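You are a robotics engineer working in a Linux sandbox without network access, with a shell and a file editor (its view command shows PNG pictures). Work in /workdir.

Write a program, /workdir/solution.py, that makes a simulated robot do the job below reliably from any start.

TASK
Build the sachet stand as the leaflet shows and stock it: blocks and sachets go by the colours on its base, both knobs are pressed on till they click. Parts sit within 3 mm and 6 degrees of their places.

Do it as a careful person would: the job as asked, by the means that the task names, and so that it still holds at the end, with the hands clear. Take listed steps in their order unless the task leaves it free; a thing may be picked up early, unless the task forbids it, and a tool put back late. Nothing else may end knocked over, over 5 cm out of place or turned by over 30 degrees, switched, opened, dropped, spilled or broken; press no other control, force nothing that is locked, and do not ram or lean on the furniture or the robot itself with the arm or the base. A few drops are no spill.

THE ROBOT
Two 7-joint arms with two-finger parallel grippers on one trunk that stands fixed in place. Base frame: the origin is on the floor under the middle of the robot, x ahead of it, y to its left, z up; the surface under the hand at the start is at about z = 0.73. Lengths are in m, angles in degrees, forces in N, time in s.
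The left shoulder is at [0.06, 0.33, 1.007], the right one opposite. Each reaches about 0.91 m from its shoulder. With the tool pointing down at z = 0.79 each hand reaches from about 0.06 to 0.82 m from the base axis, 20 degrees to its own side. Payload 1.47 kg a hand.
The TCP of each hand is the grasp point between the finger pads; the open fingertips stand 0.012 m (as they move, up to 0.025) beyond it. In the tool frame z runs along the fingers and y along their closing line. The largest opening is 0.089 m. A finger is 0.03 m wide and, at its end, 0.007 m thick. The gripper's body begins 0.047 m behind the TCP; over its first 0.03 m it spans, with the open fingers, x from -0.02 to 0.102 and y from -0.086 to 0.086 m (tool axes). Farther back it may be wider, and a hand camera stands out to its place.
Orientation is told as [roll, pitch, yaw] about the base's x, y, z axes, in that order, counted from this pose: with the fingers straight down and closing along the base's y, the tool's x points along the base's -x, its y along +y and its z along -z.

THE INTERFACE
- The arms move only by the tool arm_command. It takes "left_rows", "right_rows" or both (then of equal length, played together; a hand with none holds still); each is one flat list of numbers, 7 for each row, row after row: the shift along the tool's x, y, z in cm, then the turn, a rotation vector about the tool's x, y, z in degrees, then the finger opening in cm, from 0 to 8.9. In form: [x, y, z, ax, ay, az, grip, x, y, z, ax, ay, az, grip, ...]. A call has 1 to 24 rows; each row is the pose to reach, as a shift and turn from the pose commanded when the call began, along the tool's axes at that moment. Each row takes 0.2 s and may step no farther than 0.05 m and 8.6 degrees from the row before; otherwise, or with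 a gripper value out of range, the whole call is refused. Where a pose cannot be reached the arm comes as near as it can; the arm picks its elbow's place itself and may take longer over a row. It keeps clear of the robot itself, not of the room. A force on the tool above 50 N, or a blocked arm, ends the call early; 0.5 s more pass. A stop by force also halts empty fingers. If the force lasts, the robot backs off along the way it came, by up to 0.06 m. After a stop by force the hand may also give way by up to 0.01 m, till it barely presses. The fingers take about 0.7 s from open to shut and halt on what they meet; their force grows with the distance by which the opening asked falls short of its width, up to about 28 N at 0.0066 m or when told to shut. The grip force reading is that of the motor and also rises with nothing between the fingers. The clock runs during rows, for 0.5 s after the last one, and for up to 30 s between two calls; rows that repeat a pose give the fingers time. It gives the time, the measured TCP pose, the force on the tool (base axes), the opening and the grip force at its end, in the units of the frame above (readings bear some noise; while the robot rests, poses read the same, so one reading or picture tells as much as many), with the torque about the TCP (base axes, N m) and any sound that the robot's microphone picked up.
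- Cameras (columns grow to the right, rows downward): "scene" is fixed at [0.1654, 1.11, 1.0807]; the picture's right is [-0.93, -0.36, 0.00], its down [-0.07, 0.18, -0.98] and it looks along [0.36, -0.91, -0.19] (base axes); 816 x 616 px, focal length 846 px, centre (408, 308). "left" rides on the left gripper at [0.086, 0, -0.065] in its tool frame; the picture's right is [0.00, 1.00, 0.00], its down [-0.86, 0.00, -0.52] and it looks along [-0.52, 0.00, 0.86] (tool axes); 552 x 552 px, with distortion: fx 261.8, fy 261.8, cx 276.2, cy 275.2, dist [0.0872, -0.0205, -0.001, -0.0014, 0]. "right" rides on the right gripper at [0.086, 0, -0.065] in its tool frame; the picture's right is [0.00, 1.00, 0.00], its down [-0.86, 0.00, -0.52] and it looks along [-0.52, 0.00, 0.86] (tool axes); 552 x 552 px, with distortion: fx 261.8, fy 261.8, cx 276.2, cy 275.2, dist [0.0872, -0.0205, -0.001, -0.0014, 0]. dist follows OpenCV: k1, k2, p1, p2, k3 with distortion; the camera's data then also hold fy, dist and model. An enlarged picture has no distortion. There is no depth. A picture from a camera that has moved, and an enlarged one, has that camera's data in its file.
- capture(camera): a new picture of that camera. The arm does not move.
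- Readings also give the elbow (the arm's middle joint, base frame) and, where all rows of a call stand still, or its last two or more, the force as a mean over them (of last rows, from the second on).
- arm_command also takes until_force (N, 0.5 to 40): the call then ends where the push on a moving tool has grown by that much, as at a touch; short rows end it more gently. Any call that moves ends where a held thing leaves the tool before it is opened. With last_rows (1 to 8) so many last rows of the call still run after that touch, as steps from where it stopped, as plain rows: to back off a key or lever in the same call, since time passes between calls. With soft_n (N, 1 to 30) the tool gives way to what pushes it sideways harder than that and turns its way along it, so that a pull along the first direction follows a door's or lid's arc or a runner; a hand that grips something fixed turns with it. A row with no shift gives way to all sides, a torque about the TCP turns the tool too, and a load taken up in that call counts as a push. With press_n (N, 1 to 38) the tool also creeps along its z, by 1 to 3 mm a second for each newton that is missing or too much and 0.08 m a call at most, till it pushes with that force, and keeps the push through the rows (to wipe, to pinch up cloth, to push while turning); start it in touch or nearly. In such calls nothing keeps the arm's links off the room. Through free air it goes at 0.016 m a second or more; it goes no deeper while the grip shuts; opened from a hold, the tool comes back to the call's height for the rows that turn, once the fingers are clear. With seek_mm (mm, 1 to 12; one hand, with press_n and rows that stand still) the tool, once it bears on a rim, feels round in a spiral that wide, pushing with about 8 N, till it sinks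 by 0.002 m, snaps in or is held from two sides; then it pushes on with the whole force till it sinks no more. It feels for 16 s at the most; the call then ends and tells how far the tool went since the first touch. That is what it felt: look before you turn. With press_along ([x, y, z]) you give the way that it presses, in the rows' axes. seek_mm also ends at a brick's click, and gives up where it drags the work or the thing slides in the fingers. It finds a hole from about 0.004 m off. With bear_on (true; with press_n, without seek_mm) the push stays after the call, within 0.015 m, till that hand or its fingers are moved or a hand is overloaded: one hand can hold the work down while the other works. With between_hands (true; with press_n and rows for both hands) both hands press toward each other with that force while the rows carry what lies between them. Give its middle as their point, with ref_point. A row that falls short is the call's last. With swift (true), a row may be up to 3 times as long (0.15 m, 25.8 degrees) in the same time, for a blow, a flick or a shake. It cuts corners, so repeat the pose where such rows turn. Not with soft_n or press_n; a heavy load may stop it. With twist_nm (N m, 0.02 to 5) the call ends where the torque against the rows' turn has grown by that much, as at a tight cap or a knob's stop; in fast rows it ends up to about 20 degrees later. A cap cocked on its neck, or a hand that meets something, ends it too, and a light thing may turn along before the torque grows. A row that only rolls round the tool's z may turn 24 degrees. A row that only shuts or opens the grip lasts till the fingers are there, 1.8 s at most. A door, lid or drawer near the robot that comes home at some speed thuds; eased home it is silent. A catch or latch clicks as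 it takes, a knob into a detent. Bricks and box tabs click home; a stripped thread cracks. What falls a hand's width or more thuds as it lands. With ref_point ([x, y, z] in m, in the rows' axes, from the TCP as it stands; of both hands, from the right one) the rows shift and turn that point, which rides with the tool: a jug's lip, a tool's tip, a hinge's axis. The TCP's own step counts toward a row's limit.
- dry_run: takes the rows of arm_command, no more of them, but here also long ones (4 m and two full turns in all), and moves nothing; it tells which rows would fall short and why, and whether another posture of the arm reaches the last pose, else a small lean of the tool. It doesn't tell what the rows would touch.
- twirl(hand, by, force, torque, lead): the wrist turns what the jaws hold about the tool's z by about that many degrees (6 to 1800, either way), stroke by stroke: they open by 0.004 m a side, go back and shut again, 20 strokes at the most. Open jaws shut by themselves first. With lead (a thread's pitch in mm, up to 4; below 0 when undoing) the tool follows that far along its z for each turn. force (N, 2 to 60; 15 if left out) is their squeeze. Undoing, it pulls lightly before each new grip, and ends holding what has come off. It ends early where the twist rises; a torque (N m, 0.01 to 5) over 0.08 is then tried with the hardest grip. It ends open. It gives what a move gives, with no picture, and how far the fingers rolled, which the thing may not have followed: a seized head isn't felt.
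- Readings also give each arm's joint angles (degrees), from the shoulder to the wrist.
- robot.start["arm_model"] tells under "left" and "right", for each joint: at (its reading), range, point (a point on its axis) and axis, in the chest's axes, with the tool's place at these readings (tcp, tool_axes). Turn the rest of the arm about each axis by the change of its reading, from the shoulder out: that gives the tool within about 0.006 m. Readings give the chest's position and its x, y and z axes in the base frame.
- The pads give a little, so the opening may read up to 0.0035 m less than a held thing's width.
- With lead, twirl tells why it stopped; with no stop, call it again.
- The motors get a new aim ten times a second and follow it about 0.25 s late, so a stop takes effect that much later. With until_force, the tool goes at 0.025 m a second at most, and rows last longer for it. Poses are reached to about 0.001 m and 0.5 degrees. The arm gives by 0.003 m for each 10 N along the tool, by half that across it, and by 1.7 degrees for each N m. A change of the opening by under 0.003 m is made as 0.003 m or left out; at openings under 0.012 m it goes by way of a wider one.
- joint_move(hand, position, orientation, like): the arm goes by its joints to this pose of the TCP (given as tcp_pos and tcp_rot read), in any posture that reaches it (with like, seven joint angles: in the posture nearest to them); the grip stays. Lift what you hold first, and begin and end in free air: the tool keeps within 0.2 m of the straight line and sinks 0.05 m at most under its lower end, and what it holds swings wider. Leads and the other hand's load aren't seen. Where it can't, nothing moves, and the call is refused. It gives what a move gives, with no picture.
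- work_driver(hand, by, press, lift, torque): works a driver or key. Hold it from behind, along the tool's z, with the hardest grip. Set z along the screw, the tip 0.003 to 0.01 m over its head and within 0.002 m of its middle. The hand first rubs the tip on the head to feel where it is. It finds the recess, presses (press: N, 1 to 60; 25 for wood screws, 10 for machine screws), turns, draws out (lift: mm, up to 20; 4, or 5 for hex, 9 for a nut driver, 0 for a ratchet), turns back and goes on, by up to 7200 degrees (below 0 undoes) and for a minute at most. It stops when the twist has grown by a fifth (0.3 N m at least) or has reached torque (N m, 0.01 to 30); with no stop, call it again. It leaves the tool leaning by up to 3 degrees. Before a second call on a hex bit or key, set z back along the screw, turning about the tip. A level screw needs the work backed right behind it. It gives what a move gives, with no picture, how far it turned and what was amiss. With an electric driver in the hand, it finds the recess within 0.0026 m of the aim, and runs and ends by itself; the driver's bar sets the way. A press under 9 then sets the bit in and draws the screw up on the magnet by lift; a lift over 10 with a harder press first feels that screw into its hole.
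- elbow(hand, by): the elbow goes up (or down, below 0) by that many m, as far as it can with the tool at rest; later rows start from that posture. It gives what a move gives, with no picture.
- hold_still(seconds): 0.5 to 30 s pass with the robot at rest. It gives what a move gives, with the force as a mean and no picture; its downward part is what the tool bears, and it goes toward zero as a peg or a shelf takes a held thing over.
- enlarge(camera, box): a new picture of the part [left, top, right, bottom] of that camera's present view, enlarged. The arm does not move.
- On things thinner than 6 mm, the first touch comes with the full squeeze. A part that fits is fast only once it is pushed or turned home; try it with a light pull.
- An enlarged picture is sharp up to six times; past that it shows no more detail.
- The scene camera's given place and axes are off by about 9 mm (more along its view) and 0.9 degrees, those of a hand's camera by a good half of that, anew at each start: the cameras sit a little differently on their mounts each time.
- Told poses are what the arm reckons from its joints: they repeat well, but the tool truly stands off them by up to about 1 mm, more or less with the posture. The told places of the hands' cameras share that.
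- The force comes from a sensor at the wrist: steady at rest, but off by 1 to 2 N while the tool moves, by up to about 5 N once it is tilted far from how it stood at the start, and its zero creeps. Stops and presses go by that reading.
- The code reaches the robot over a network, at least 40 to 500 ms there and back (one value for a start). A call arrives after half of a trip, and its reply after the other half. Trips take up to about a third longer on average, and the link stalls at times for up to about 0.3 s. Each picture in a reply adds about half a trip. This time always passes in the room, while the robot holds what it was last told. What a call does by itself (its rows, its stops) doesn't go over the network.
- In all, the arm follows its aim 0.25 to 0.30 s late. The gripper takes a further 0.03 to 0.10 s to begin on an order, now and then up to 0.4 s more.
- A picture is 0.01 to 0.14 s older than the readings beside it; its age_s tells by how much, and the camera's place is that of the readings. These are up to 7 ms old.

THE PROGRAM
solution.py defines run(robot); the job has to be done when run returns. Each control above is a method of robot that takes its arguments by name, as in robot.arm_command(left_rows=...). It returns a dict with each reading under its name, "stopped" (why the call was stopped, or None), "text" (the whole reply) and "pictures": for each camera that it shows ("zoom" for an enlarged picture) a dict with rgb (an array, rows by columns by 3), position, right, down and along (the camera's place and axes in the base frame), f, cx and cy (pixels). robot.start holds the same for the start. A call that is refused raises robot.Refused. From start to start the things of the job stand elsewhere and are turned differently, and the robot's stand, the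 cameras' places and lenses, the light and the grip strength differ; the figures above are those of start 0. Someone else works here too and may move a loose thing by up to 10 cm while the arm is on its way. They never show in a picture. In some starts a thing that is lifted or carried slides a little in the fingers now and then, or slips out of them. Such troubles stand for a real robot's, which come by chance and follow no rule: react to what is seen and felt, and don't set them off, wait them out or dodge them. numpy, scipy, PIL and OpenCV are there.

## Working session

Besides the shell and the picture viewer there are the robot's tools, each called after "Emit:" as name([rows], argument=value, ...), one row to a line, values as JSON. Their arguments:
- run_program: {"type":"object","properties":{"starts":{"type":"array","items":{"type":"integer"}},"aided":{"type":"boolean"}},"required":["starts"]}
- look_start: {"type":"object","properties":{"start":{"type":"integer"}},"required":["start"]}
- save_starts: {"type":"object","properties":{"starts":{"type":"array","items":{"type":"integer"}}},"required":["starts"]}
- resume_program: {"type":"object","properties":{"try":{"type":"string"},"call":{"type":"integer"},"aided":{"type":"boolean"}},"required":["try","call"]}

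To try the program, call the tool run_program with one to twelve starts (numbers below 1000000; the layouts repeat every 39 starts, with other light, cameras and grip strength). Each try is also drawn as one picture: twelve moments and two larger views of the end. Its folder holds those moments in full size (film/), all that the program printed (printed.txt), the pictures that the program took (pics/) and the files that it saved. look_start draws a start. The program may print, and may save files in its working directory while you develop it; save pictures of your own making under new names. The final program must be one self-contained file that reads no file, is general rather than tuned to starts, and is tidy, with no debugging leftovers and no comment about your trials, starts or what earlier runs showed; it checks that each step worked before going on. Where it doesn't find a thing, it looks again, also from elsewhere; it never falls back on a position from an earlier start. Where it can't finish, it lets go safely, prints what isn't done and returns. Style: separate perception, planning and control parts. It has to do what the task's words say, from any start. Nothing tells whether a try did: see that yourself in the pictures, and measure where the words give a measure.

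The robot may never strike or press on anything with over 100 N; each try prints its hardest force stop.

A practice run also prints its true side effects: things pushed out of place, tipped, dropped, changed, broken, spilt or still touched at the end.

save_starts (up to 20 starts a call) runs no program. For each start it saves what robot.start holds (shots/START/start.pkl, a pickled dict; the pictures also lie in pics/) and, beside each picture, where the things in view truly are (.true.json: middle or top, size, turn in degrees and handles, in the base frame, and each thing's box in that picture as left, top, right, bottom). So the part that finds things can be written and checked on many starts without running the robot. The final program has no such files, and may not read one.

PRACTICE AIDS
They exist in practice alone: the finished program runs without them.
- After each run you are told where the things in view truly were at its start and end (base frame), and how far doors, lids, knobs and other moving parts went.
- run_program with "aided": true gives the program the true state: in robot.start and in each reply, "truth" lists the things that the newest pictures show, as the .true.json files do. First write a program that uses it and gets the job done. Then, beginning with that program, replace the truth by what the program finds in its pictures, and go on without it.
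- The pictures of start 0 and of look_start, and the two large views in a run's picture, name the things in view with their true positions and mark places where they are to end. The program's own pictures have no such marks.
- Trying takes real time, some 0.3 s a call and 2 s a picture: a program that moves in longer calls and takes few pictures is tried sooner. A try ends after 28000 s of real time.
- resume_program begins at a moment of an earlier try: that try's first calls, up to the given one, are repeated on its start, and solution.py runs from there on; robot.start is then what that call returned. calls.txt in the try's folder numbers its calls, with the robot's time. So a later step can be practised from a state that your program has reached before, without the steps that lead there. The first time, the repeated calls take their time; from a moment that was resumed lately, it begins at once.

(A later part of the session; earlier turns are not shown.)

```bash
cd /workdir && cat src/30_edges* src/40_finding* src/42_search*
```

```text
# ----------------------------------------------------------------------------
# Perception, part 1: cameras, and fitting the parts' edges to pictures.
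# ----------------------------------------------------------------------------

FIXED = (0,) * 6


class Frame:
    """A pose within its parent.  A fit may move it from its prior by about its spread."""

    def __init__(self, T=None, parent=None, spread=FIXED):
        self.T, self.parent = np.eye(4) if T is None else T.copy(), parent
        self.loosen(spread)

    def loosen(self, spread):
        self.prior, self.spread = self.T.copy(), np.array(spread, float)

    @property
    def world(self):
        return self.T if self.parent is None else self.parent.world @ self.T

    @property
    def chain(self):
        return [self] + ([] if self.parent is None else self.parent.chain)

    def attach(self, parent, world=None):
        world = self.world if world is None else world
        self.T, self.parent = world.copy() if parent is None else inv(parent.world) @ world, parent


class Body(Frame):
    """A shape at a pose.  A fit seeks its edges, unless it only stands in the way."""

    def __init__(self, shape, T, parent=None):
        super().__init__(T, parent)
        self.shape, self.sought = shape, False
        self.seen = self.matched = 0

    @property
    def support(self):
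        return self.matched / max(self.seen, 1)

    @property
    def corners(self):
        return apply(self.world, self.shape.corners)

    @property
    def middle(self):
        return apply(self.world, self.shape.middle)


class View:
    """A picture and its camera: the told place, corrected for the mount and for the drift of the arm."""

    def __init__(self, picture, mount, drift=None):
        self.rgb = np.ascontiguousarray(picture["rgb"])
        self.size = np.array(self.rgb.shape[1::-1])
        self.focal = np.array([picture["f"], picture.get("fy", picture["f"])], float)
        self.centre = np.array([picture["cx"], picture["cy"]]) - 0.5
        self.dist = np.asarray(picture.get("dist", np.zeros(5)), float)
        camera = shift(*(1000 * np.asarray(picture["position"])))
        axes = np.array([picture["right"], picture["down"], picture["along"]]).T
        camera[:3, :3] = Rotation.from_matrix(axes).as_matrix()
        self.told, self.mount, self.drift, self.screens = camera @ inv(CAMERA), mount, drift or Frame(), []
        self.tone = cv2.GaussianBlur(np.log(self.rgb.astype(np.float32) + 14), (0, 0), 0.8)
        self.grain = 1.5 * float(np.median(np.abs(np.diff(self.tone, axis=1)).mean(2))) + 0.001

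    @property
    def tool(self):
        return self.told @ self.drift.T

    @property
    def T(self):
        return self.tool @ CAMERA @ self.mount.T

    def pixels(self, local):
        """Pixels of points given in the camera's frame; far outside the picture where they are out of sight."""
        n = local[..., :2] / np.maximum(local[..., 2:], 1.0)
        r2 = (n ** 2).sum(-1, keepdims=True)
        k1, k2, p1, p2, k3 = self.dist
        skew = 2 * n * (n @ [p2, p1])[..., None] + r2 * [p2, p1]
        bent = n * (1 + r2 * (k1 + r2 * (k2 + r2 * k3))) + skew
        return np.where(r2 < 3.5, bent, n * 10) * self.focal + self.centre

    def project(self, points):
        return self.pixels(apply(inv(self.T), points))

    def rays(self, pixels):
        K = np.array([[self.focal[0], 0, self.centre[0]], [0, self.focal[1], self.centre[1]], [0, 0, 1]])
        n = cv2.undistortPoints(np.asarray(pixels, float).reshape(-1, 1, 2), K, self.dist)[:, 0]
        return np.c_[n, np.ones(len(n))] @ self.T[:3, :3].T

    def on_level(self, pixels, z):
        rays, eye = self.rays(pixels), self.T[:3, 3]
        return eye + rays * ((z - eye[2]) / rays[:, 2:])

    def inside(self, pixels, border=2):
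        return ((pixels > border) & (pixels < self.size - 1 - border)).all(-1)

    def shows(self, points, bodies=()):
        """Which points are in the picture, hidden neither by the grippers nor by the bodies."""
        shown = self.inside(self.project(points))
        eye = self.T[:3, 3]
        for other in [*bodies, *self.screens]:
            back = inv(other.world)
            margin = -0.25 if other.sought else 1.0
            shown[shown] = ~other.shape.hides(apply(back, points[shown]), apply(back, eye), margin)
        return shown


def lookup(image, pixels):
    """Interpolated values of the image at an (a, b, 2) array of pixels."""
    return cv2.remap(image, pixels.astype(np.float32), None, cv2.INTER_LINEAR, borderMode=cv2.BORDER_REPLICATE)


class Trace:
    """The edge points of one body in one view, and the steps of tone found across them."""

    def __init__(self, view, body, points, tangents, reach):
        self.view, self.body = view, body
        relative = inv(view.T) @ body.world
        local = apply(relative, points)
        pixels = view.pixels(local)
        along = view.pixels(apply(relative, points + 0.5 * tangents)) - pixels
        zoom = view.focal[0] / np.maximum(local[:, 2], 1.0)
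        keep = np.linalg.norm(along, axis=1) > 0.12 * zoom
        self.points, self.origin, self.zoom = points[keep], pixels[keep], zoom[keep]
        self.count = len(self.points)
        if not self.count:
            return
        along = unit(along[keep])
        self.normals = np.c_[-along[:, 1], along[:, 0]]
        self.half = int(np.clip(reach * np.median(self.zoom), 3, 80)) + 3
        across = np.arange(-self.half - 1, self.half + 2)
        lines = self.origin[:, None] + across[:, None] * self.normals[:, None]
        tone = np.mean([lookup(view.tone, lines + s * along[:, None]) for s in (-3, -1.5, 0, 1.5, 3)], axis=0)
        slope = np.sqrt((((tone[:, 2:] - tone[:, :-2]) / 2) ** 2).mean(2)) * view.inside(lines[:, 1:-1], 1)
        left, middle, right = slope[:, :-2], slope[:, 1:-1], slope[:, 2:]
        peak = np.where((middle > left) & (middle >= right), middle, 0)
        best = np.argsort(-peak, axis=1)[:, :8]
        left, middle, right, peak = (np.take_along_axis(a, best, 1) for a in (left, middle, right, peak))
        self.steps = best + 1 - self.half + (right - left) / np.maximum(4 * middle - 2 * left - 2 * right, 1e-9)
        near = ndimage.maximum_filter1d(slope, 9, axis=1)[:, 1:-1]
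        contrast = (peak / np.maximum(np.take_along_axis(near, best, 1), 1e-9)) ** 0.7
        excess = np.clip(peak - 1.2 * view.grain, 0, None)
        self.strength = contrast * excess / (excess + 2.0 * view.grain + 0.004)

    def offsets(self):
        """Where the edge points now fall along their search lines, and how that changes with each frame."""
        view, camera = self.view, self.view.T
        local = apply(inv(camera) @ self.body.world, self.points)
        pixels = view.pixels(local)
        g = np.stack([((view.pixels(local + 0.01 * e) - pixels) * self.normals).sum(1) / 0.01
                      for e in np.eye(3)], axis=1)
        slopes = {}
        for frame, T, sign in [(view.mount, camera, -1), (view.drift, view.tool, -1),
                               *((frame, frame.world, 1) for frame in self.body.chain)]:
            back = inv(T) @ camera
            own = sign * g @ back[:3, :3].T
            slopes[frame] = slopes.get(frame, 0) + np.c_[own, np.radians(np.cross(apply(back, local), own))]
        return ((pixels - self.origin) * self.normals).sum(1), slopes

    def match(self, offsets, width):
        """The way from each point to its most likely step of tone, in pixels, and the trust in that."""
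        ways = self.steps - offsets[:, None]
        trust = self.strength * np.exp(-0.5 * (ways / self.width(width)[:, None]) ** 2)
        best = trust.argmax(1)[:, None]
        return np.take_along_axis(ways, best, 1)[:, 0], np.take_along_axis(trust, best, 1)[:, 0]

    def width(self, millimetres):
        return np.hypot(millimetres * self.zoom, 0.6)

    def scores(self, moves, width):
        """How well the edges would fit if the points were moved by each row of moves (pixels)."""
        line = np.arange(-2 * self.half, 2 * self.half + 1) / 2
        table = (self.strength[:, :, None] * np.exp(
            -0.5 * ((self.steps[:, :, None] - line) / self.width(width)[:, None, None]) ** 2)).max(1)
        table[:, [0, -1]] = 0
        index = np.clip(np.rint(2 * moves + 2 * self.half).astype(np.int32), 0, len(line) - 1)
        return table[np.arange(self.count), index].sum(1)


def trace_all(views, bodies, reach, carrier=None):
    """The traces of the sought bodies, or only those that move with the frame carrier."""
    traces = []
    for view in views:
        sought = [b for b in bodies if b.sought and carrier in (None, view.drift, *b.chain)]
        if not sought:
            continue
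        outlines = [b.shape.outline(apply(inv(b.world), view.T[:3, 3])) for b in sought]
        shown = view.shows(np.vstack([apply(b.world, o[0]) for b, o in zip(sought, outlines)]), bodies)
        parts = np.split(shown, np.cumsum([len(o[0]) for o in outlines])[:-1])
        traces += [Trace(view, b, o[0][keep], o[1][keep], reach)
                   for b, o, keep in zip(sought, outlines, parts) if keep.any()]
    return [t for t in traces if t.count]


def hunt(views, bodies, frame, spans, rounds=3, pull=0.01, draws=2500):
    """Search widely for the frame's pose, within spans (shifts and turns about its own axes)."""
    spans, back = np.array(spans, float), inv(frame.world)
    radius = max((np.linalg.norm(apply(back, b.corners), axis=1).mean() for b in bodies if frame in b.chain), default=0)
    size = max(spans[:3].max(), np.radians(spans[3:].max()) * radius)
    traces = trace_all(views, bodies, 1.6 * size, frame)
    if not traces:
        return
    slopes = [t.offsets()[1][frame] for t in traces]
    random = np.random.default_rng(0)
    leaders, scale = np.zeros((1, 6)), 1.0
    for _ in range(rounds):
        tries = leaders[random.integers(len(leaders), size=draws)] + scale * spans * random.uniform(-1, 1, (draws, 6))
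        tries = np.vstack([leaders, tries.clip(-spans, spans)])
        width = max(0.12 * scale * size, 0.25)
        score = sum(t.scores(tries @ s.T, width) for t, s in zip(traces, slopes))
        score = score * (1 - pull * ((tries / np.maximum(spans, 1e-9)) ** 2).sum(1))
        leaders = tries[np.argsort(-score)[:draws // 150]]
        scale *= 0.35
    frame.T = frame.T @ twist(leaders[0])


def hunt_from(views, bodies, frame, starts, spans):
    """Search from each of the starts and keep the best pose: the present one, unless another is clearly better."""
    results = []
    for k, T in enumerate([frame.T, *starts]):
        frame.T = T.copy()
        if k:
            hunt(views, bodies, frame, spans, 2)
        if not any(max(gap(frame.T, other)) < 0.7 for _, other in results):
            frame.prior = frame.T.copy()
            results.append((refine(views, bodies, (0.6, 0.3), frame) * (1.0 if k else 1.04), frame.T))
    frame.T = max(results, key=lambda r: r[0])[1]
    frame.prior = frame.T.copy()


def refine(views, bodies, widths=(0.8, 0.4, 0.2), only=None):
    """Adjust the loose frames together, or only one, till the edges lie on the steps of tone.  Returns how well."""
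    frames = [*(f for b in bodies if b.sought for f in b.chain), *(v.mount for v in views), *(v.drift for v in views)]
    frames = [f for f in dict.fromkeys(frames) if f.spread.any() and only in (None, f)]
    columns = {f: 6 * k + np.arange(6) for k, f in enumerate(frames)}
    stiffness = np.concatenate([1 / np.maximum(f.spread, 1e-4) ** 2 for f in frames] + [np.zeros(0)])
    for width in widths:
        traces = trace_all(views, bodies, 3 * width, only)
        for _ in range(3 if frames else 0):
            H = np.diag(stiffness)
            g = -stiffness * np.concatenate([untwist(inv(f.prior) @ f.T) for f in frames])
            for trace in traces:
                offsets, slopes = trace.offsets()
                ways, trust = trace.match(offsets, width)
                loose = [f for f in slopes if f in columns]
                if loose:
                    J, index = np.hstack([slopes[f] for f in loose]), np.concatenate([columns[f] for f in loose])
                    weighted = J.T * (trust / (2 * trace.width(width)) ** 2)
                    H[np.ix_(index, index)] += weighted @ J
                    g[index] += weighted @ ways
            step = np.linalg.solve(H, g)
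            for frame in frames:
                frame.T = frame.T @ twist(step[columns[frame]])
    for body in bodies:
        body.seen = body.matched = 0
    total = 0.0
    for trace in traces:
        trust = trace.match(trace.offsets()[0], 0.3)[1]
        trace.body.seen += trace.count
        trace.body.matched += int((trust > 0.2).sum())
        total += trust.sum()
    return total / (sum(t.count for t in traces) + 30)


def prepare(bodies, spreads):
    """Set up a fit: the frames in spreads are loose, and what rides on them shows its edges."""
    for frame in dict.fromkeys([*spreads, *(f for b in bodies for f in b.chain)]):
        frame.loosen(spreads.get(frame, FIXED))
    for body in bodies:
        body.sought = any(f in spreads for f in body.chain)
# ----------------------------------------------------------------------------
# Perception, part 2: finding parts on the table, and telling their colours.
# ----------------------------------------------------------------------------

CELL = 2.0
GRID = np.stack(np.meshgrid(np.arange(260, 1020, CELL), np.arange(-560, 560, CELL), indexing="ij"), axis=-1)


class Thing(Body):
    """A part of the kit, where it is believed to be."""

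    def __init__(self, kind, T, parent=None, colour=None):
        super().__init__(kind.shape, T, parent)
        self.kind, self.colour, self.home, self.lost = kind, colour, None, False

    def __str__(self):
        return f"{self.colour} {self.kind.name}" if self.colour else self.kind.name

    @property
    def tint(self):
        return self.colour or self.kind.tint


def tint_of(tone, table=0.0):
    return np.stack([tone[..., 0] - tone[..., 1], tone[..., 2] - tone[..., 1], tone[..., 1] - table], axis=-1)


def likeness(tint, name):
    """How much the tints look like the named one, from 0 to 1."""
    leeway = (0.35, 0.3, 1.5) if name in COLOURS else (0.14, 0.14, 0.5)
    return np.exp(-0.5 * (((tint - TINTS[name]) / leeway) ** 2).sum(-1))


def colour_at(views, points, bodies):
    """The kit colour that most of the visible points show, or None."""
    votes = np.zeros(len(COLOURS))
    for view in views:
        shown = points[view.shows(points, bodies)]
        if len(shown):
            tint = tint_of(lookup(view.tone, view.project(shown)[None])[0])[:, :2]
            keys = np.array([TINTS[c][:2] for c in COLOURS])
            votes += ((unit(tint) @ unit(keys).T > 0.9) & (tint @ unit(keys).T > 0.35)).sum(0)
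    return COLOURS[votes.argmax()] if votes.max() >= 5 and votes.max() > 0.7 * votes.sum() else None


def level(height):
    return np.dstack([GRID, np.full(GRID.shape[:2], TABLE + height)])
< truncated lines 321-323 >
...own(view, height, bodies=()):
    coarse = level(height)[::4, ::4]
    shown = view.shows(coarse.reshape(-1, 3), bodies).reshape(coarse.shape[:2])
    return ndimage.binary_erosion(shown).repeat(4, 0).repeat(4, 1)


class Layer:
    """A picture laid flat on one level above the table, with the directions of its edges."""

    def __init__(self, view, height):
        self.shown = cells_shown(view, height)
        tone = lookup(view.tone, view.project(level(height)))
        wood = self.shown & (tone[..., 1] - tone[..., 2] > 0.15) & (tone[..., 0] > tone[..., 1] - 0.05)
        self.tint = tint_of(tone, np.median(tone[wood, 1]) if wood.any() else 4.7)
        on_table = ndimage.uniform_filter(wood.astype(float), 90) > 0.15 * ndimage.uniform_filter(self.shown * 1.0, 90)
        self.wood = wood
        self.shown &= on_table | (height == 0)
        slope = np.gradient(tone, axis=0) + 1j * np.gradient(tone, axis=1)
        doubled = (slope ** 2).mean(2)
        size = np.abs(doubled) + 1e-9
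        self.edges = (doubled / size * np.sqrt(size) / (np.sqrt(size) + 0.04) * self.shown).astype(np.complex64)

    def fit(self, points, tangents, yaws):
        """For each cell, how well the edges fit there at the best of the yaws, and that yaw."""
        size = [fft.next_fast_len(n + 70) for n in self.edges.shape]
        spectrum = fft.fft2(ndimage.gaussian_filter(self.edges, 0.7), size)
        lengthwise = np.abs(tangents[:, 0]) > np.abs(tangents[:, 1])
        weights = 1 / np.sqrt(np.where(lengthwise, lengthwise.sum(), (~lengthwise).sum()))
        weights /= weights.sum()
        best, which = np.full(self.edges.shape, -1.0), np.zeros(self.edges.shape)
        for yaw in yaws:
            turn = np.exp(1j * np.radians(yaw))
            at, way = (points @ [1, 1j, 0]) * turn / CELL, (tangents @ [1, 1j, 0]) * turn
            template = np.zeros(size, np.complex64)
            np.add.at(template, (np.rint(at.real).astype(int), np.rint(at.imag).astype(int)), -weights * way ** 2)
            score = fft.ifft2(spectrum * fft.fft2(template).conj()).real[:best.shape[0], :best.shape[1]]
            which[score > best] = yaw
            best = np.maximum(best, score)
        return best, which


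def sightings(view, kind, rest, tints, count=3):
    """The likeliest poses of a part that lies on the table like rest, as (score, pose, tint)."""
    top = apply(rest, kind.shape.corners)[:, 2].max()
    points, tangents = kind.shape.outline(apply(inv(rest), 1e4 * UP))
    points, tangents = apply(rest, points), tangents @ rest[:3, :3].T
    uppermost = (np.abs(tangents[:, 2]) < 0.2) & (points[:, 2] > top - 1)
    points, tangents = points[uppermost], tangents[uppermost]
    reach = np.linalg.norm(points[:, :2], axis=1).max()
    period = 180 if lean(rest) < 1 else 360
    yaws = [0] if kind is KNOB and lean(rest) < 1 else np.arange(0, period, np.degrees(5 / reach))
    layer = Layer(view, top)
    fit, yaw = layer.fit(points, tangents, yaws)
    found = []
    for tint in tints:
        paint = ndimage.gaussian_filter(likeness(layer.tint, tint), np.ptp(points[:, :2], axis=0).min() / CELL / 4)
        score = fit * (0.15 + paint)
        for _ in range(count):
            cell = np.unravel_index(score.argmax(), score.shape)
            found.append((score[cell], pose((*GRID[cell], TABLE), yaw[cell]) @ rest, tint))
            score[np.linalg.norm(GRID - GRID[cell], axis=-1) < 15] = 0
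    return found


def bare_table(views, things):
    """The cells of the table on which nothing stands but the known things."""
    shown = strange = 0
    for view in views:
        layer = Layer(view, 0)
        behind = ndimage.binary_dilation(layer.shown & ~cells_shown(view, 0, things), iterations=4)
        shown = shown + layer.shown
        strange = strange + (layer.shown & ~behind & ~(layer.wood & (likeness(layer.tint, "oak") > 0.2)))
    bare = ndimage.median_filter(strange < 0.4 * shown, 3)
    bare[:int(np.median(bare.argmax(0)[np.abs(GRID[0, :, 1]) < 300]))] = False
    return bare


def find_leaflet(views, base):
    """The room that the leaning leaflet behind the base takes up, or None if it does not show."""
    paper = np.zeros(GRID.shape[:2], bool)
    for view in views:
        layer = Layer(view, 0)
        paper |= layer.shown & (likeness(layer.tint, "paper") > 0.45) & (layer.tint[..., 2] > -0.12 - layer.tint[..., 1])
    paper &= GRID[..., 0] > base.T[0, 3] + 60
    labels, count = ndimage.label(ndimage.binary_opening(paper, np.ones((3, 3))))
    sizes = ndimage.sum(paper, labels, range(1, count + 1))
    patch = np.isin(labels, 1 + np.flatnonzero(sizes > 600)) & (np.abs(GRID[..., 1] - base.T[1, 3]) < 380)
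    columns = np.flatnonzero(patch.any(0))
    if len(columns) < 30:
        return None
    x, y = GRID[patch.argmax(0)[columns], columns].T
    slopes = np.radians(np.arange(-25, 25.1, 1))
    ahead = x * np.cos(slopes)[:, None] + y * np.sin(slopes)[:, None]
    foot = np.percentile(ahead, 8, axis=1)
    best = (np.abs(ahead - foot[:, None]) < 4).sum(1).argmax()
    T = pose((0, 0, TABLE), np.degrees(slopes[best])) @ shift(foot[best])
    side = apply(inv(T), np.c_[x, y, x])[:, 1]
    wedge = [(a, b, z) for a, z in ((0, 0), (0, 6), (165, 260), (260, 260), (260, 0)) for b in (side.min() - 15, side.max() + 15)]
    return Body(Shape([wedge]), T)
# ----------------------------------------------------------------------------
# Perception, part 3: finding a part that has fallen, however it lies.
# ----------------------------------------------------------------------------

DEPTHS = TABLE + np.r_[-2:70:0.8, 70:210:1.2]
SLANTS = np.radians(np.arange(-72, 73, 9))


def painted(view, tint):
    """Where the picture shows that tint."""
    return likeness(tint_of(view.tone, np.percentile(view.tone[::8, ::8, 1], 60)), tint) > 0.1


def resemblance(views, thing, others):
    """The share of the thing's visible surface that has its tint."""
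    corners = apply(thing.world, thing.shape.wire)
    inner = (corners + np.random.default_rng(0).permutation(corners)) / 2
    hits = [painted(view, thing.tint)[tuple(view.project(inner[view.shows(inner, others)]).astype(int).T[::-1])] for view in views]
    return np.concatenate([*hits, np.zeros(20)]).mean()


def right_way_up(views, thing, bodies):
    """From -1 to 1: whether the part's marks are lighter than the places where they would be if it were upside down."""
    marks = thing.kind.marks
    pair = apply(thing.world, marks), apply(thing.world, marks * (1, 1, -1) + thing.shape.high[2] * UP)
    lighter = [np.zeros(5)]
    for view in views if len(marks) else ():
        here, there = (lookup(view.tone, view.project(points)[None])[0].mean(1) for points in pair)
        lighter.append((here - there)[view.shows(pair[0], bodies) & view.shows(pair[1], bodies)])
    return np.tanh(np.concatenate(lighter).mean() / 0.15)


class Crests:
    """The thin edges of a view.  Each spans a plane with the eye."""

    def __init__(self, view):
        slope = np.gradient(view.tone, axis=1) + 1j * np.gradient(view.tone, axis=0)
        doubled = ndimage.gaussian_filter((slope ** 2).mean(2), 0.7)
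        size, across = np.sqrt(np.abs(doubled)).astype(np.float32), np.exp(0.5j * np.angle(doubled))
        across, pixels = np.dstack([across.real, across.imag]), np.dstack(np.meshgrid(*map(np.arange, view.size)))
        ahead, behind = (lookup(size, pixels + side * across) for side in (1, -1))
        crest = (size > ahead) & (size >= behind) & (size > 1.2 * view.grain + 0.006)
        crest &= size > 0.3 * ndimage.maximum_filter(size, 7)
        crest[0, 0] = True
        centred = pixels + across * ((ahead - behind) / np.maximum(4 * size - 2 * ahead - 2 * behind, 1e-9))[..., None]
        self.view, self.eye, self.pixels = view, view.T[:3, 3], centred[crest]
        self.rays = unit(view.rays(self.pixels))
        self.planes = unit(np.cross(self.rays, view.rays(self.pixels + across[crest][:, ::-1] * (1, -1))))
        self.away, nearest = ndimage.distance_transform_edt(~crest, return_indices=True)
        self.nearest = (np.cumsum(crest) - 1).reshape(crest.shape)[tuple(nearest)]

    def vouch(self, points):
        """How well each point lies on an edge of this view, and that edge's plane."""
        column, row = np.rint(self.view.project(points)).clip(0, self.view.size - 1).astype(int).T
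        planes = self.planes[self.nearest[row, column]]
        miss = ((points - self.eye) * planes).sum(1)
        return (self.away[row, column] < 3) * np.exp(-0.5 * (miss / 0.8) ** 2), planes


def edge_cloud(views, tint, bodies):
    """Points on edges by that tint that the views agree on, off the table and the bodies, and the edges' directions."""
    crests, found = [Crests(view) for view in views], []
    for own in crests:
        beside = ndimage.maximum_filter(ndimage.minimum_filter(painted(own.view, tint), 3), 23)
        chosen = np.flatnonzero(beside[tuple(own.pixels.astype(int).clip(0, own.view.size - 1).T[::-1])])
        chosen = chosen[::len(chosen) // 3000 + 1]
        rays, planes = own.rays[chosen], own.planes[chosen]
        points = own.eye + (rays[:, None] * ((DEPTHS - own.eye[2]) / rays[:, 2:])[..., None]).reshape(-1, 3)
        votes = [other.vouch(points) for other in crests if other is not own]
        likely = np.flatnonzero(sum(weight for weight, _ in votes) > 1.7)
        ray = likely // len(DEPTHS)
        ways = np.stack([np.cross(rays, planes), rays], axis=1)[ray].transpose(0, 2, 1) @ [np.cos(SLANTS), np.sin(SLANTS)]
        agreed = sum(weight[likely, None] * np.exp(-0.5 * ((plane[likely, None] @ ways)[:, 0] / 0.09) ** 2)
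                     for weight, plane in votes)
        points, ways = points[likely], np.take_along_axis(ways, agreed.argmax(1)[:, None, None], 2)[..., 0]
        height = points[:, 2] - TABLE
        for body in bodies:
            height = np.minimum(height, body.shape.distances(apply(inv(body.world), points), 2.0))
        score = agreed.max(1) * np.where(height < -3, 0, np.where(height < 1.5, 1.25, 1))
        order = np.lexsort((-score, ray))
        best = order[np.unique(ray[order], return_index=True)[1]]
        best = best[(score[best] > 0.9 + 0.33 * len(votes)) & (height[best] >= 1.5)]
        found.append(np.c_[points[best], ways[best]])
    return np.hsplit(np.vstack(found), 2)


def straight_runs(points, ways, count):
    """Frames on the longest straight edges of the cloud, with z along them."""
    def members(point, way):
        offsets = points - point
        return ((np.linalg.norm(np.cross(offsets, way), axis=1) < 1.5 + 0.05 * np.abs(offsets @ way))
                & (np.abs(offsets @ way) < 35) & (np.abs(ways @ way) > 0.94))

    runs = [members(point, way) for point, way in zip(points[::3], ways[::3])]
    unused, frames = np.ones(len(points), bool), []
    while runs and len(frames) < count:
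        run = max(runs, key=lambda r: (r & unused).sum())
        if (run & unused).sum() < 6:
            break
        unused &= ~run
        middle = points[run].mean(0)
        frames.append(along(middle, np.linalg.svd(points[run] - middle, full_matrices=False)[2][0]))
    return frames


def along(point, way):
    T, x = shift(*point), unit(np.cross(way, np.eye(3)[np.abs(way).argmin()]))
    T[:3, :3] = np.c_[x, np.cross(way, x), way]
    return T


@functools.lru_cache(maxsize=None)
def edge_distances(shape):
    """The distance from the shape's edges for each millimetre cube in and around it."""
    clear = np.ones((shape.high - shape.low).astype(int) + 25, bool)
    for step in (-1, 0, 1):
        clear[tuple(np.rint(shape.points + step * shape.tangents - shape.low + 12).astype(int).T)] = False
    return ndimage.distance_transform_edt(clear).astype(np.float32)


def explained(shape, backs, points, width):
    """How many of the points lie on the shape's edges, for each of the inverse poses."""
    field = edge_distances(shape)
    local = (backs[:, :3].astype(np.float32) @ np.c_[points, np.ones(len(points))].T.astype(np.float32))
    cells = (local + (12.5 - shape.low)[:, None].astype(np.float32)).astype(np.int32)
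    nearness = np.exp(-0.5 * (field / width) ** 2).ravel()
    return nearness[np.ravel_multi_index(tuple(cells.transpose(1, 0, 2)), field.shape, mode="clip")].sum(1)


def fallen_poses(thing, views, bodies, count=8):
    """The poses in which the thing best explains the edges that the bodies do not."""
    shape, (points, ways) = thing.shape, edge_cloud(views, thing.tint, bodies)
    random = np.random.default_rng(0)
    half = shape.points[:, 1] * 1e-3 + shape.points[:, 0] >= 0
    anchors = np.array([along(point, side * way) for point, way in zip(shape.points[half], shape.tangents[half])
                        for side in (1, -1)])
    spins = np.array([pose(yaw=angle) for angle in np.arange(0, 360, np.clip(400 / shape.radius, 5, 12))])
    found = []
    for frame in straight_runs(points, ways, 10):
        near = random.permutation(points[np.linalg.norm(points - frame[:3, 3], axis=1) < 2 * shape.radius])
        backs = (anchors[:, None] @ (spins @ inv(frame))).reshape(-1, 4, 4)
        backs = backs[np.argsort(-explained(shape, backs, near[:120], 3.5))[:12]]
        for scale in (1.0, 0.6, 0.3, 0.15):
            nudges = scale * random.normal(size=(150, 6)) * np.repeat([2.5, 150 / shape.radius], 3)
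            tries = shift(*shape.middle) @ np.array([np.eye(4), *map(twist, nudges)]) @ shift(*-shape.middle) @ backs[:, None]
            scores = explained(shape, tries.reshape(-1, 4, 4), near[:250], 1 + 2 * scale).reshape(len(backs), -1)
            backs = tries[np.arange(len(backs)), scores.argmax(1)]
        found += zip(explained(shape, backs, points, 1.2), map(inv, backs))
    return distinct([T for _, T in sorted(found, key=lambda f: -f[0])], shape)[:count]


def distinct(poses, shape):
    """The poses without those in which the shape stands as in an earlier one."""
    kept = []
    for T in poses:
        if all(np.linalg.norm(apply(T, shape.middle) - apply(other, shape.middle)) > 4 or T[:3, 2] @ other[:3, 2] < 0.99
               or abs(T[:3, 0] @ other[:3, 0]) < 0.99 and not isinstance(shape, Turned) for other in kept):
            kept.append(T)
    return kept


def upside_down(shape):
    return shift(*shape.middle) @ pose(roll=180) @ shift(*-shape.middle)


def settled(shape, T):
    """The pose made exactly level, if the shape all but lies flat on the table."""
    if isinstance(shape, Turned) and 10 < lean(T) < 170:
        T = T @ pose(yaw=np.degrees(np.arctan2(T[2, 1], T[2, 0])))
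    axis = T[:3, np.abs(T[2, :3]).argmax()]
    tilt = np.degrees(np.cross(axis, UP * np.sign(axis[2])))
    middle = apply(T, shape.middle)
    flat = shift(*middle) @ twist(np.r_[0, 0, 0, tilt]) @ shift(*-middle) @ T
    flat = raised(flat, TABLE - apply(flat, shape.corners)[:, 2].min())
    return flat if np.abs(apply(flat, shape.corners) - apply(T, shape.corners)).max() < 2.0 else T
```

```bash
cd /workdir && cat src/45_scene*
```

```text
# ----------------------------------------------------------------------------
# Perception, part 4: the scene as it is believed to be, and bringing it up to date.
# ----------------------------------------------------------------------------

ON_TABLE = (3, 3, 0.2, 0.05, 0.05, 3)
IN_RACK = (1.0, 0.6, 0.1, 2.0, 0.2, 0.7)
IN_FINGERS = (2.0, 0.8, 2.0, 0.5, 2.5, 0.5)
ANYHOW = (2, 2, 2, 3, 3, 3)
SLIDES = ((0, 0), (-3, 0), (4, 0), (9, 0), (16, 0), (4, 9), (4, -9))
SWINGS = tuple(itertools.product((-6, 2, 10), (-35, -26, -17, -9, 9, 17, 26, 35)))
STAND_ERROR = (1.5, 1.5, 0, 0, 0, 0.6)
ARM_ERROR = (1.0, 1.0, 1.0, 0.15, 0.15, 0.15)
MOUNT_ERROR = (5, 5, 5, 0.7, 0.7, 0.7)
CONTENTS = {PLATE_RACK: PLATE_SLOTS, SACHET_RACK: [(SACHET, T) for T in SACHET_SLOTS]}
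SEEN = 0.45


def fit(views, bodies, spreads, searches=(), widths=(0.8, 0.4, 0.2)):
    """Fit the frames in spreads; each (frame, spans) of searches is first sought widely."""
    prepare(bodies, spreads)
    for frame, spans in searches:
        hunt(views, bodies, frame, spans)
        frame.prior = frame.T.copy()
    refine(views, bodies, widths)


def levelled(T):
    return pose((T[0, 3], T[1, 3], TABLE), heading(T))


def seen(body, least=SEEN):
    return body.seen >= 20 and body.support >= least


class Scene:
    def __init__(self):
        self.things, self.scenery = [], []
        self.bare = np.zeros(GRID.shape[:2], bool)

    @property
    def bodies(self):
        return [t for t in self.things if not (t.lost and t.kind.grips)] + self.scenery

    def all(self, kind, colour=None):
        return [t for t in self.things if t.kind is kind and colour in (None, t.colour)]

    @property
    def base(self):
        return self.all(BASE)[0]

    def without(self, *things):
        return [b for b in self.bodies if b not in things]

    def free_places(self, thing, near, count=3):
        """Places of bare table with room for the thing and the fingers, as close to near as may be."""
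        radius = np.linalg.norm(thing.shape.high[:2]) + 12
        roomy = CELL * ndimage.distance_transform_edt(self.bare)[::5, ::5] > radius
        points = np.c_[GRID[::5, ::5][roomy], np.full(roomy.sum(), TABLE + 4)]
        for body in self.without(thing):
            points = points[body.shape.distance(apply(inv(body.world), points)) > radius + 15]
        places = []
        while len(points) and len(places) < count:
            places.append(points[np.linalg.norm(points[:, :2] - near, axis=1).argmin()])
            points = points[np.linalg.norm(points - places[-1], axis=1) > 70]
        return [shift(x, y, TABLE) for x, y, _ in places]

    def identify(self, views, kind, colour=None):
        """Find one more part of that kind standing on the table and add it to the scene; None if there is none."""
        room, tried, best = Room(self.bodies), [], (0.0, None)
        found = [s for view in views for s in sightings(view, kind, np.eye(4), [colour or kind.tint], 4)]
        for score, T, _ in sorted(found, key=lambda s: -s[0]):
            if len(tried) == 6 or score < 0.12:
                break
            if any(gap(T, other)[0] < 8 for other in tried) or room.buries(apply(T, kind.shape.middle)):
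                continue
            tried.append(T)
            for turn in (0, 180) if kind is PLATE_RACK else (0,):
                thing = Thing(kind, T @ pose(yaw=turn), colour=colour)
                group = [thing] + [Thing(k, slot, thing) for k, slot in CONTENTS.get(kind, ())]
                fit(views, self.bodies + group, {thing: ON_TABLE}, [(thing, (9, 9, 0, 0, 0, 4))], widths=(1.0, 0.5))
                support = sum(t.matched for t in group) / max(sum(t.seen for t in group), 40)
                if support >= SEEN:
                    best = max(best, (support * (0.5 + score), group), key=lambda b: b[0])
        if best[1] is None:
            return None
        self.things += best[1]
        return best[1][0]

    def calibrate(self, views):
        """Find how the cameras sit on their mounts, from pictures of the base out of several directions."""
        base, mounts = self.base, list(dict.fromkeys(v.mount for v in views))
        wide = [v for v in views if v.focal[0] < 300]
        for view in wide:
            view.drift.T = np.eye(4)
        anchor = base.T.copy()
        for view in wide:
            base.T = anchor.copy()
            fit([view], [base], {base: ON_TABLE}, [(base, (22, 22, 10, 0, 0, 3))] * 2, widths=(1.0,))
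            view.drift.T = inv(view.tool) @ anchor @ inv(base.T) @ view.tool
        base.T = anchor
        for widths in ((1.0, 0.6), (0.5, 0.3, 0.2)):
            prepare([base], {base: (20, 20, 0.4, 0.05, 0.05, 5)})
            for mount in mounts:
                mount.prior, mount.spread = np.eye(4), np.array(MOUNT_ERROR, float)
            for view in views:
                view.drift.prior, view.drift.spread = np.eye(4), np.array(ARM_ERROR) / 2
            refine(wide if widths[0] == 1.0 else views, [base], widths)
        for mount in mounts:
            mount.loosen(FIXED)
        base.T = levelled(base.T)
        return seen(base)

    def locate(self, views, thing, reach=6.0):
        """Bring the pose of a part that waits on the table or in its rack up to date.  Tells whether it is there."""
        root, bodies = thing.chain[-1], self.bodies
        contents = [t for t in self.things if t.parent is root]
        before = {frame: frame.T.copy() for frame in [root, *contents]}
        footing = Frame(shift(*root.middle))
        root.attach(footing)
        prepare(bodies, {footing: ON_TABLE, **dict.fromkeys(contents, IN_RACK)})
        leaning = [t for t in contents if t.kind is SACHET]
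        for sachet in leaning:
            sachet.sought = False
        hunt(views, bodies, footing, (reach, reach, 0, 0, 0, 4))
        footing.prior = footing.T.copy()
        for sachet in leaning:
            sachet.sought = True
            hunt(views, bodies, sachet, (1.5, 0.8, 0, 4.5, 0, 0), 2)
        refine(views, bodies)
        root.attach(None)
        if not seen(thing):
            for frame, T in before.items():
                frame.T = T
        return seen(thing)

    def plausible(self, views, thing, others):
        """Whether the thing may lie as it has been fitted: it shows, has its tint and is not sunk into anything."""
        plates = Room([t for t in others if t in self.things and not (t.kind.stands or thing.kind.stands)])
        return (seen(thing, 0.6) and plates.leeway([(thing.shape, np.eye(4))], thing.world, 1.0, -3.0) > -2.5
                and not Room(others).buries(thing.middle) and resemblance(views, thing, others) > 0.45)

    def recover(self, views, thing):
        """Find a lost thing again, where it was or anywhere in the views.  Tells whether it shows."""
        wide, close = ([v for v in views if (v.focal[0] < 300) == is_wide] for is_wide in (True, False))
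        for rack in self.all(SACHET_RACK):
            self.locate(close, rack, 2)
        group = [t for t in self.things if thing in t.chain]
        others, shape, was, parent = self.without(*group), thing.shape, thing.world, thing.parent
        starts = [T @ pose(yaw=180 * round(heading(inv(T) @ was) / 180)) for view in wide if thing.kind.stands
                  for _, T, _ in sightings(view, thing.kind, np.eye(4), [thing.tint], 2)]
        if thing.kind.grips:
            starts += [T @ flip for T in fallen_poses(thing, close, others) for flip in (np.eye(4), upside_down(shape))]
        spans, results = np.array(ANYHOW if thing.kind.grips else (8, 8, 0, 0, 0, 3)), []
        for T in distinct([was, *starts], shape):
            centre = Frame(T @ shift(*shape.middle))
            thing.attach(centre, T)
            fit(close, others + group, {centre: spans}, [(centre, spans)], (0.8, 0.4))
            if self.plausible(close, thing, others):
                evidence = sum(2 * t.matched - t.seen for t in group)
                results.append((evidence * (1 + 0.25 * right_way_up(close, thing, others + group)), thing.world))
        thing.attach(parent, was)
        if results:
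            T = max(results, key=lambda r: r[0])[1]
            thing.attach(parent if gap(T, was)[0] < 4 else None, settled(shape, T))
            thing.lost = False
        return not thing.lost

    def read_colour(self, views, thing):
        """The colour of a sachet, from the upper part of its faces."""
        face = [(x, y, z) for x in range(-27, 28, 3) for y in (-4.5, 4.5) for z in range(46, 78, 3)]
        prepare(self.bodies, {})
        return colour_at(views, apply(thing.world, face), self.bodies)

    def read_dots(self, views):
        """The colours of the dots in the base's pockets."""
        prepare(self.bodies, {})
        dots = [np.vstack([circle(x, 0, r, POCKET_FLOOR, 8) for r in (3, 7)]) for x in POCKETS]
        return [colour_at(views, apply(self.base.world, dot), self.without(self.base)) for dot in dots]

    def fit_stand(self, views, drift, mover, spread, starts, spans):
        """Fit the stand and the arms' drifts, and then whatever rides on the frame mover as well.

        The views of the watching arm place the stand; those of the working arm, whose drift is given, follow.
        """
        base, bodies = self.base, self.bodies
        frame = [t for t in self.things if t.parent is base and t.kind is not SACHET and t is not mover]
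        prepare(bodies, {base: STAND_ERROR, mover: spread, **{t: t.kind.slack for t in frame}})
        for view in views:
            view.drift.prior, view.drift.spread = np.eye(4), np.array(ARM_ERROR)
        for thing in self.things:
            thing.sought = thing is base or thing in frame
            thing.prior = thing.home if thing in frame else thing.prior
        steady = [v for v in views if v.drift is not drift]
        hunt(steady, bodies, base, (4, 4, 0, 0, 0, 1), 2, pull=0.03)
        refine(steady, bodies, (0.8, 0.4))
        hunt([v for v in views if v not in steady], bodies, drift, (2.5, 2.5, 2, 0, 0, 0), 2, pull=0.1)
        refine(views, bodies, (0.6, 0.3))
        for thing in self.things:
            thing.sought |= mover in thing.chain
        hunt_from(views, bodies, mover, starts, spans)
        refine(views, bodies, (0.4, 0.2))

    def hold_search(self, load, moves):
        """How loose a held part's pose is, the starts from which to seek it after these moves, and how widely."""
        hold = load.parent
        down = -hold.world[2, :3] * [1, 0, 1]
        wobble = np.array((0, 0.2, 0, 1, 0, 1)) * (load.kind is SACHET)
        starts = [hold.T @ shift(*(slid * down)) @ pose(pitch=turn) for slid, turn in moves]
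        return IN_FINGERS + 2.5 * wobble, starts, (5, 0, 5, 0, 5, 0) + 5 * wobble

    def measure(self, views, load):
        """Fit the stand and the held part, which may have slid in the fingers.  Tells whether that shows."""
        for moves in (SLIDES, SWINGS):
            self.fit_stand(views, load.parent.parent, load.parent, *self.hold_search(load, moves))
            if load.support > 0.85:
                break
        return seen(load)

    def gauge(self, views, load):
        """Fit a part that is held in mid-air, and the drift of the arm that holds it.  Tells whether it shows."""
        hold, drift = load.parent, load.parent.parent
        for moves in (SLIDES, SWINGS):
            spread, starts, spans = self.hold_search(load, moves)
            prepare(self.bodies, {hold: np.add(spread, (0, 0.5, 0, 1, 0, 1)), drift: ARM_ERROR})
            hunt_from(views, self.bodies, hold, starts, np.add(spans, (0, 1.5, 0, 2, 0, 2)))
            refine(views, self.bodies)
            if load.support > 0.85:
                break
        return seen(load)

    def inspect(self, views, drift, thing):
        """Fit a part that has been let go on the stand.  Tells whether it shows."""
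        starts = [thing.T, raised(thing.T, thing.kind.entry)]
        self.fit_stand(views, drift, thing, (1, 1, 2, 2, 1, 1), starts, (2, 2, 4, 4, 2, 0))
        return seen(thing)
```

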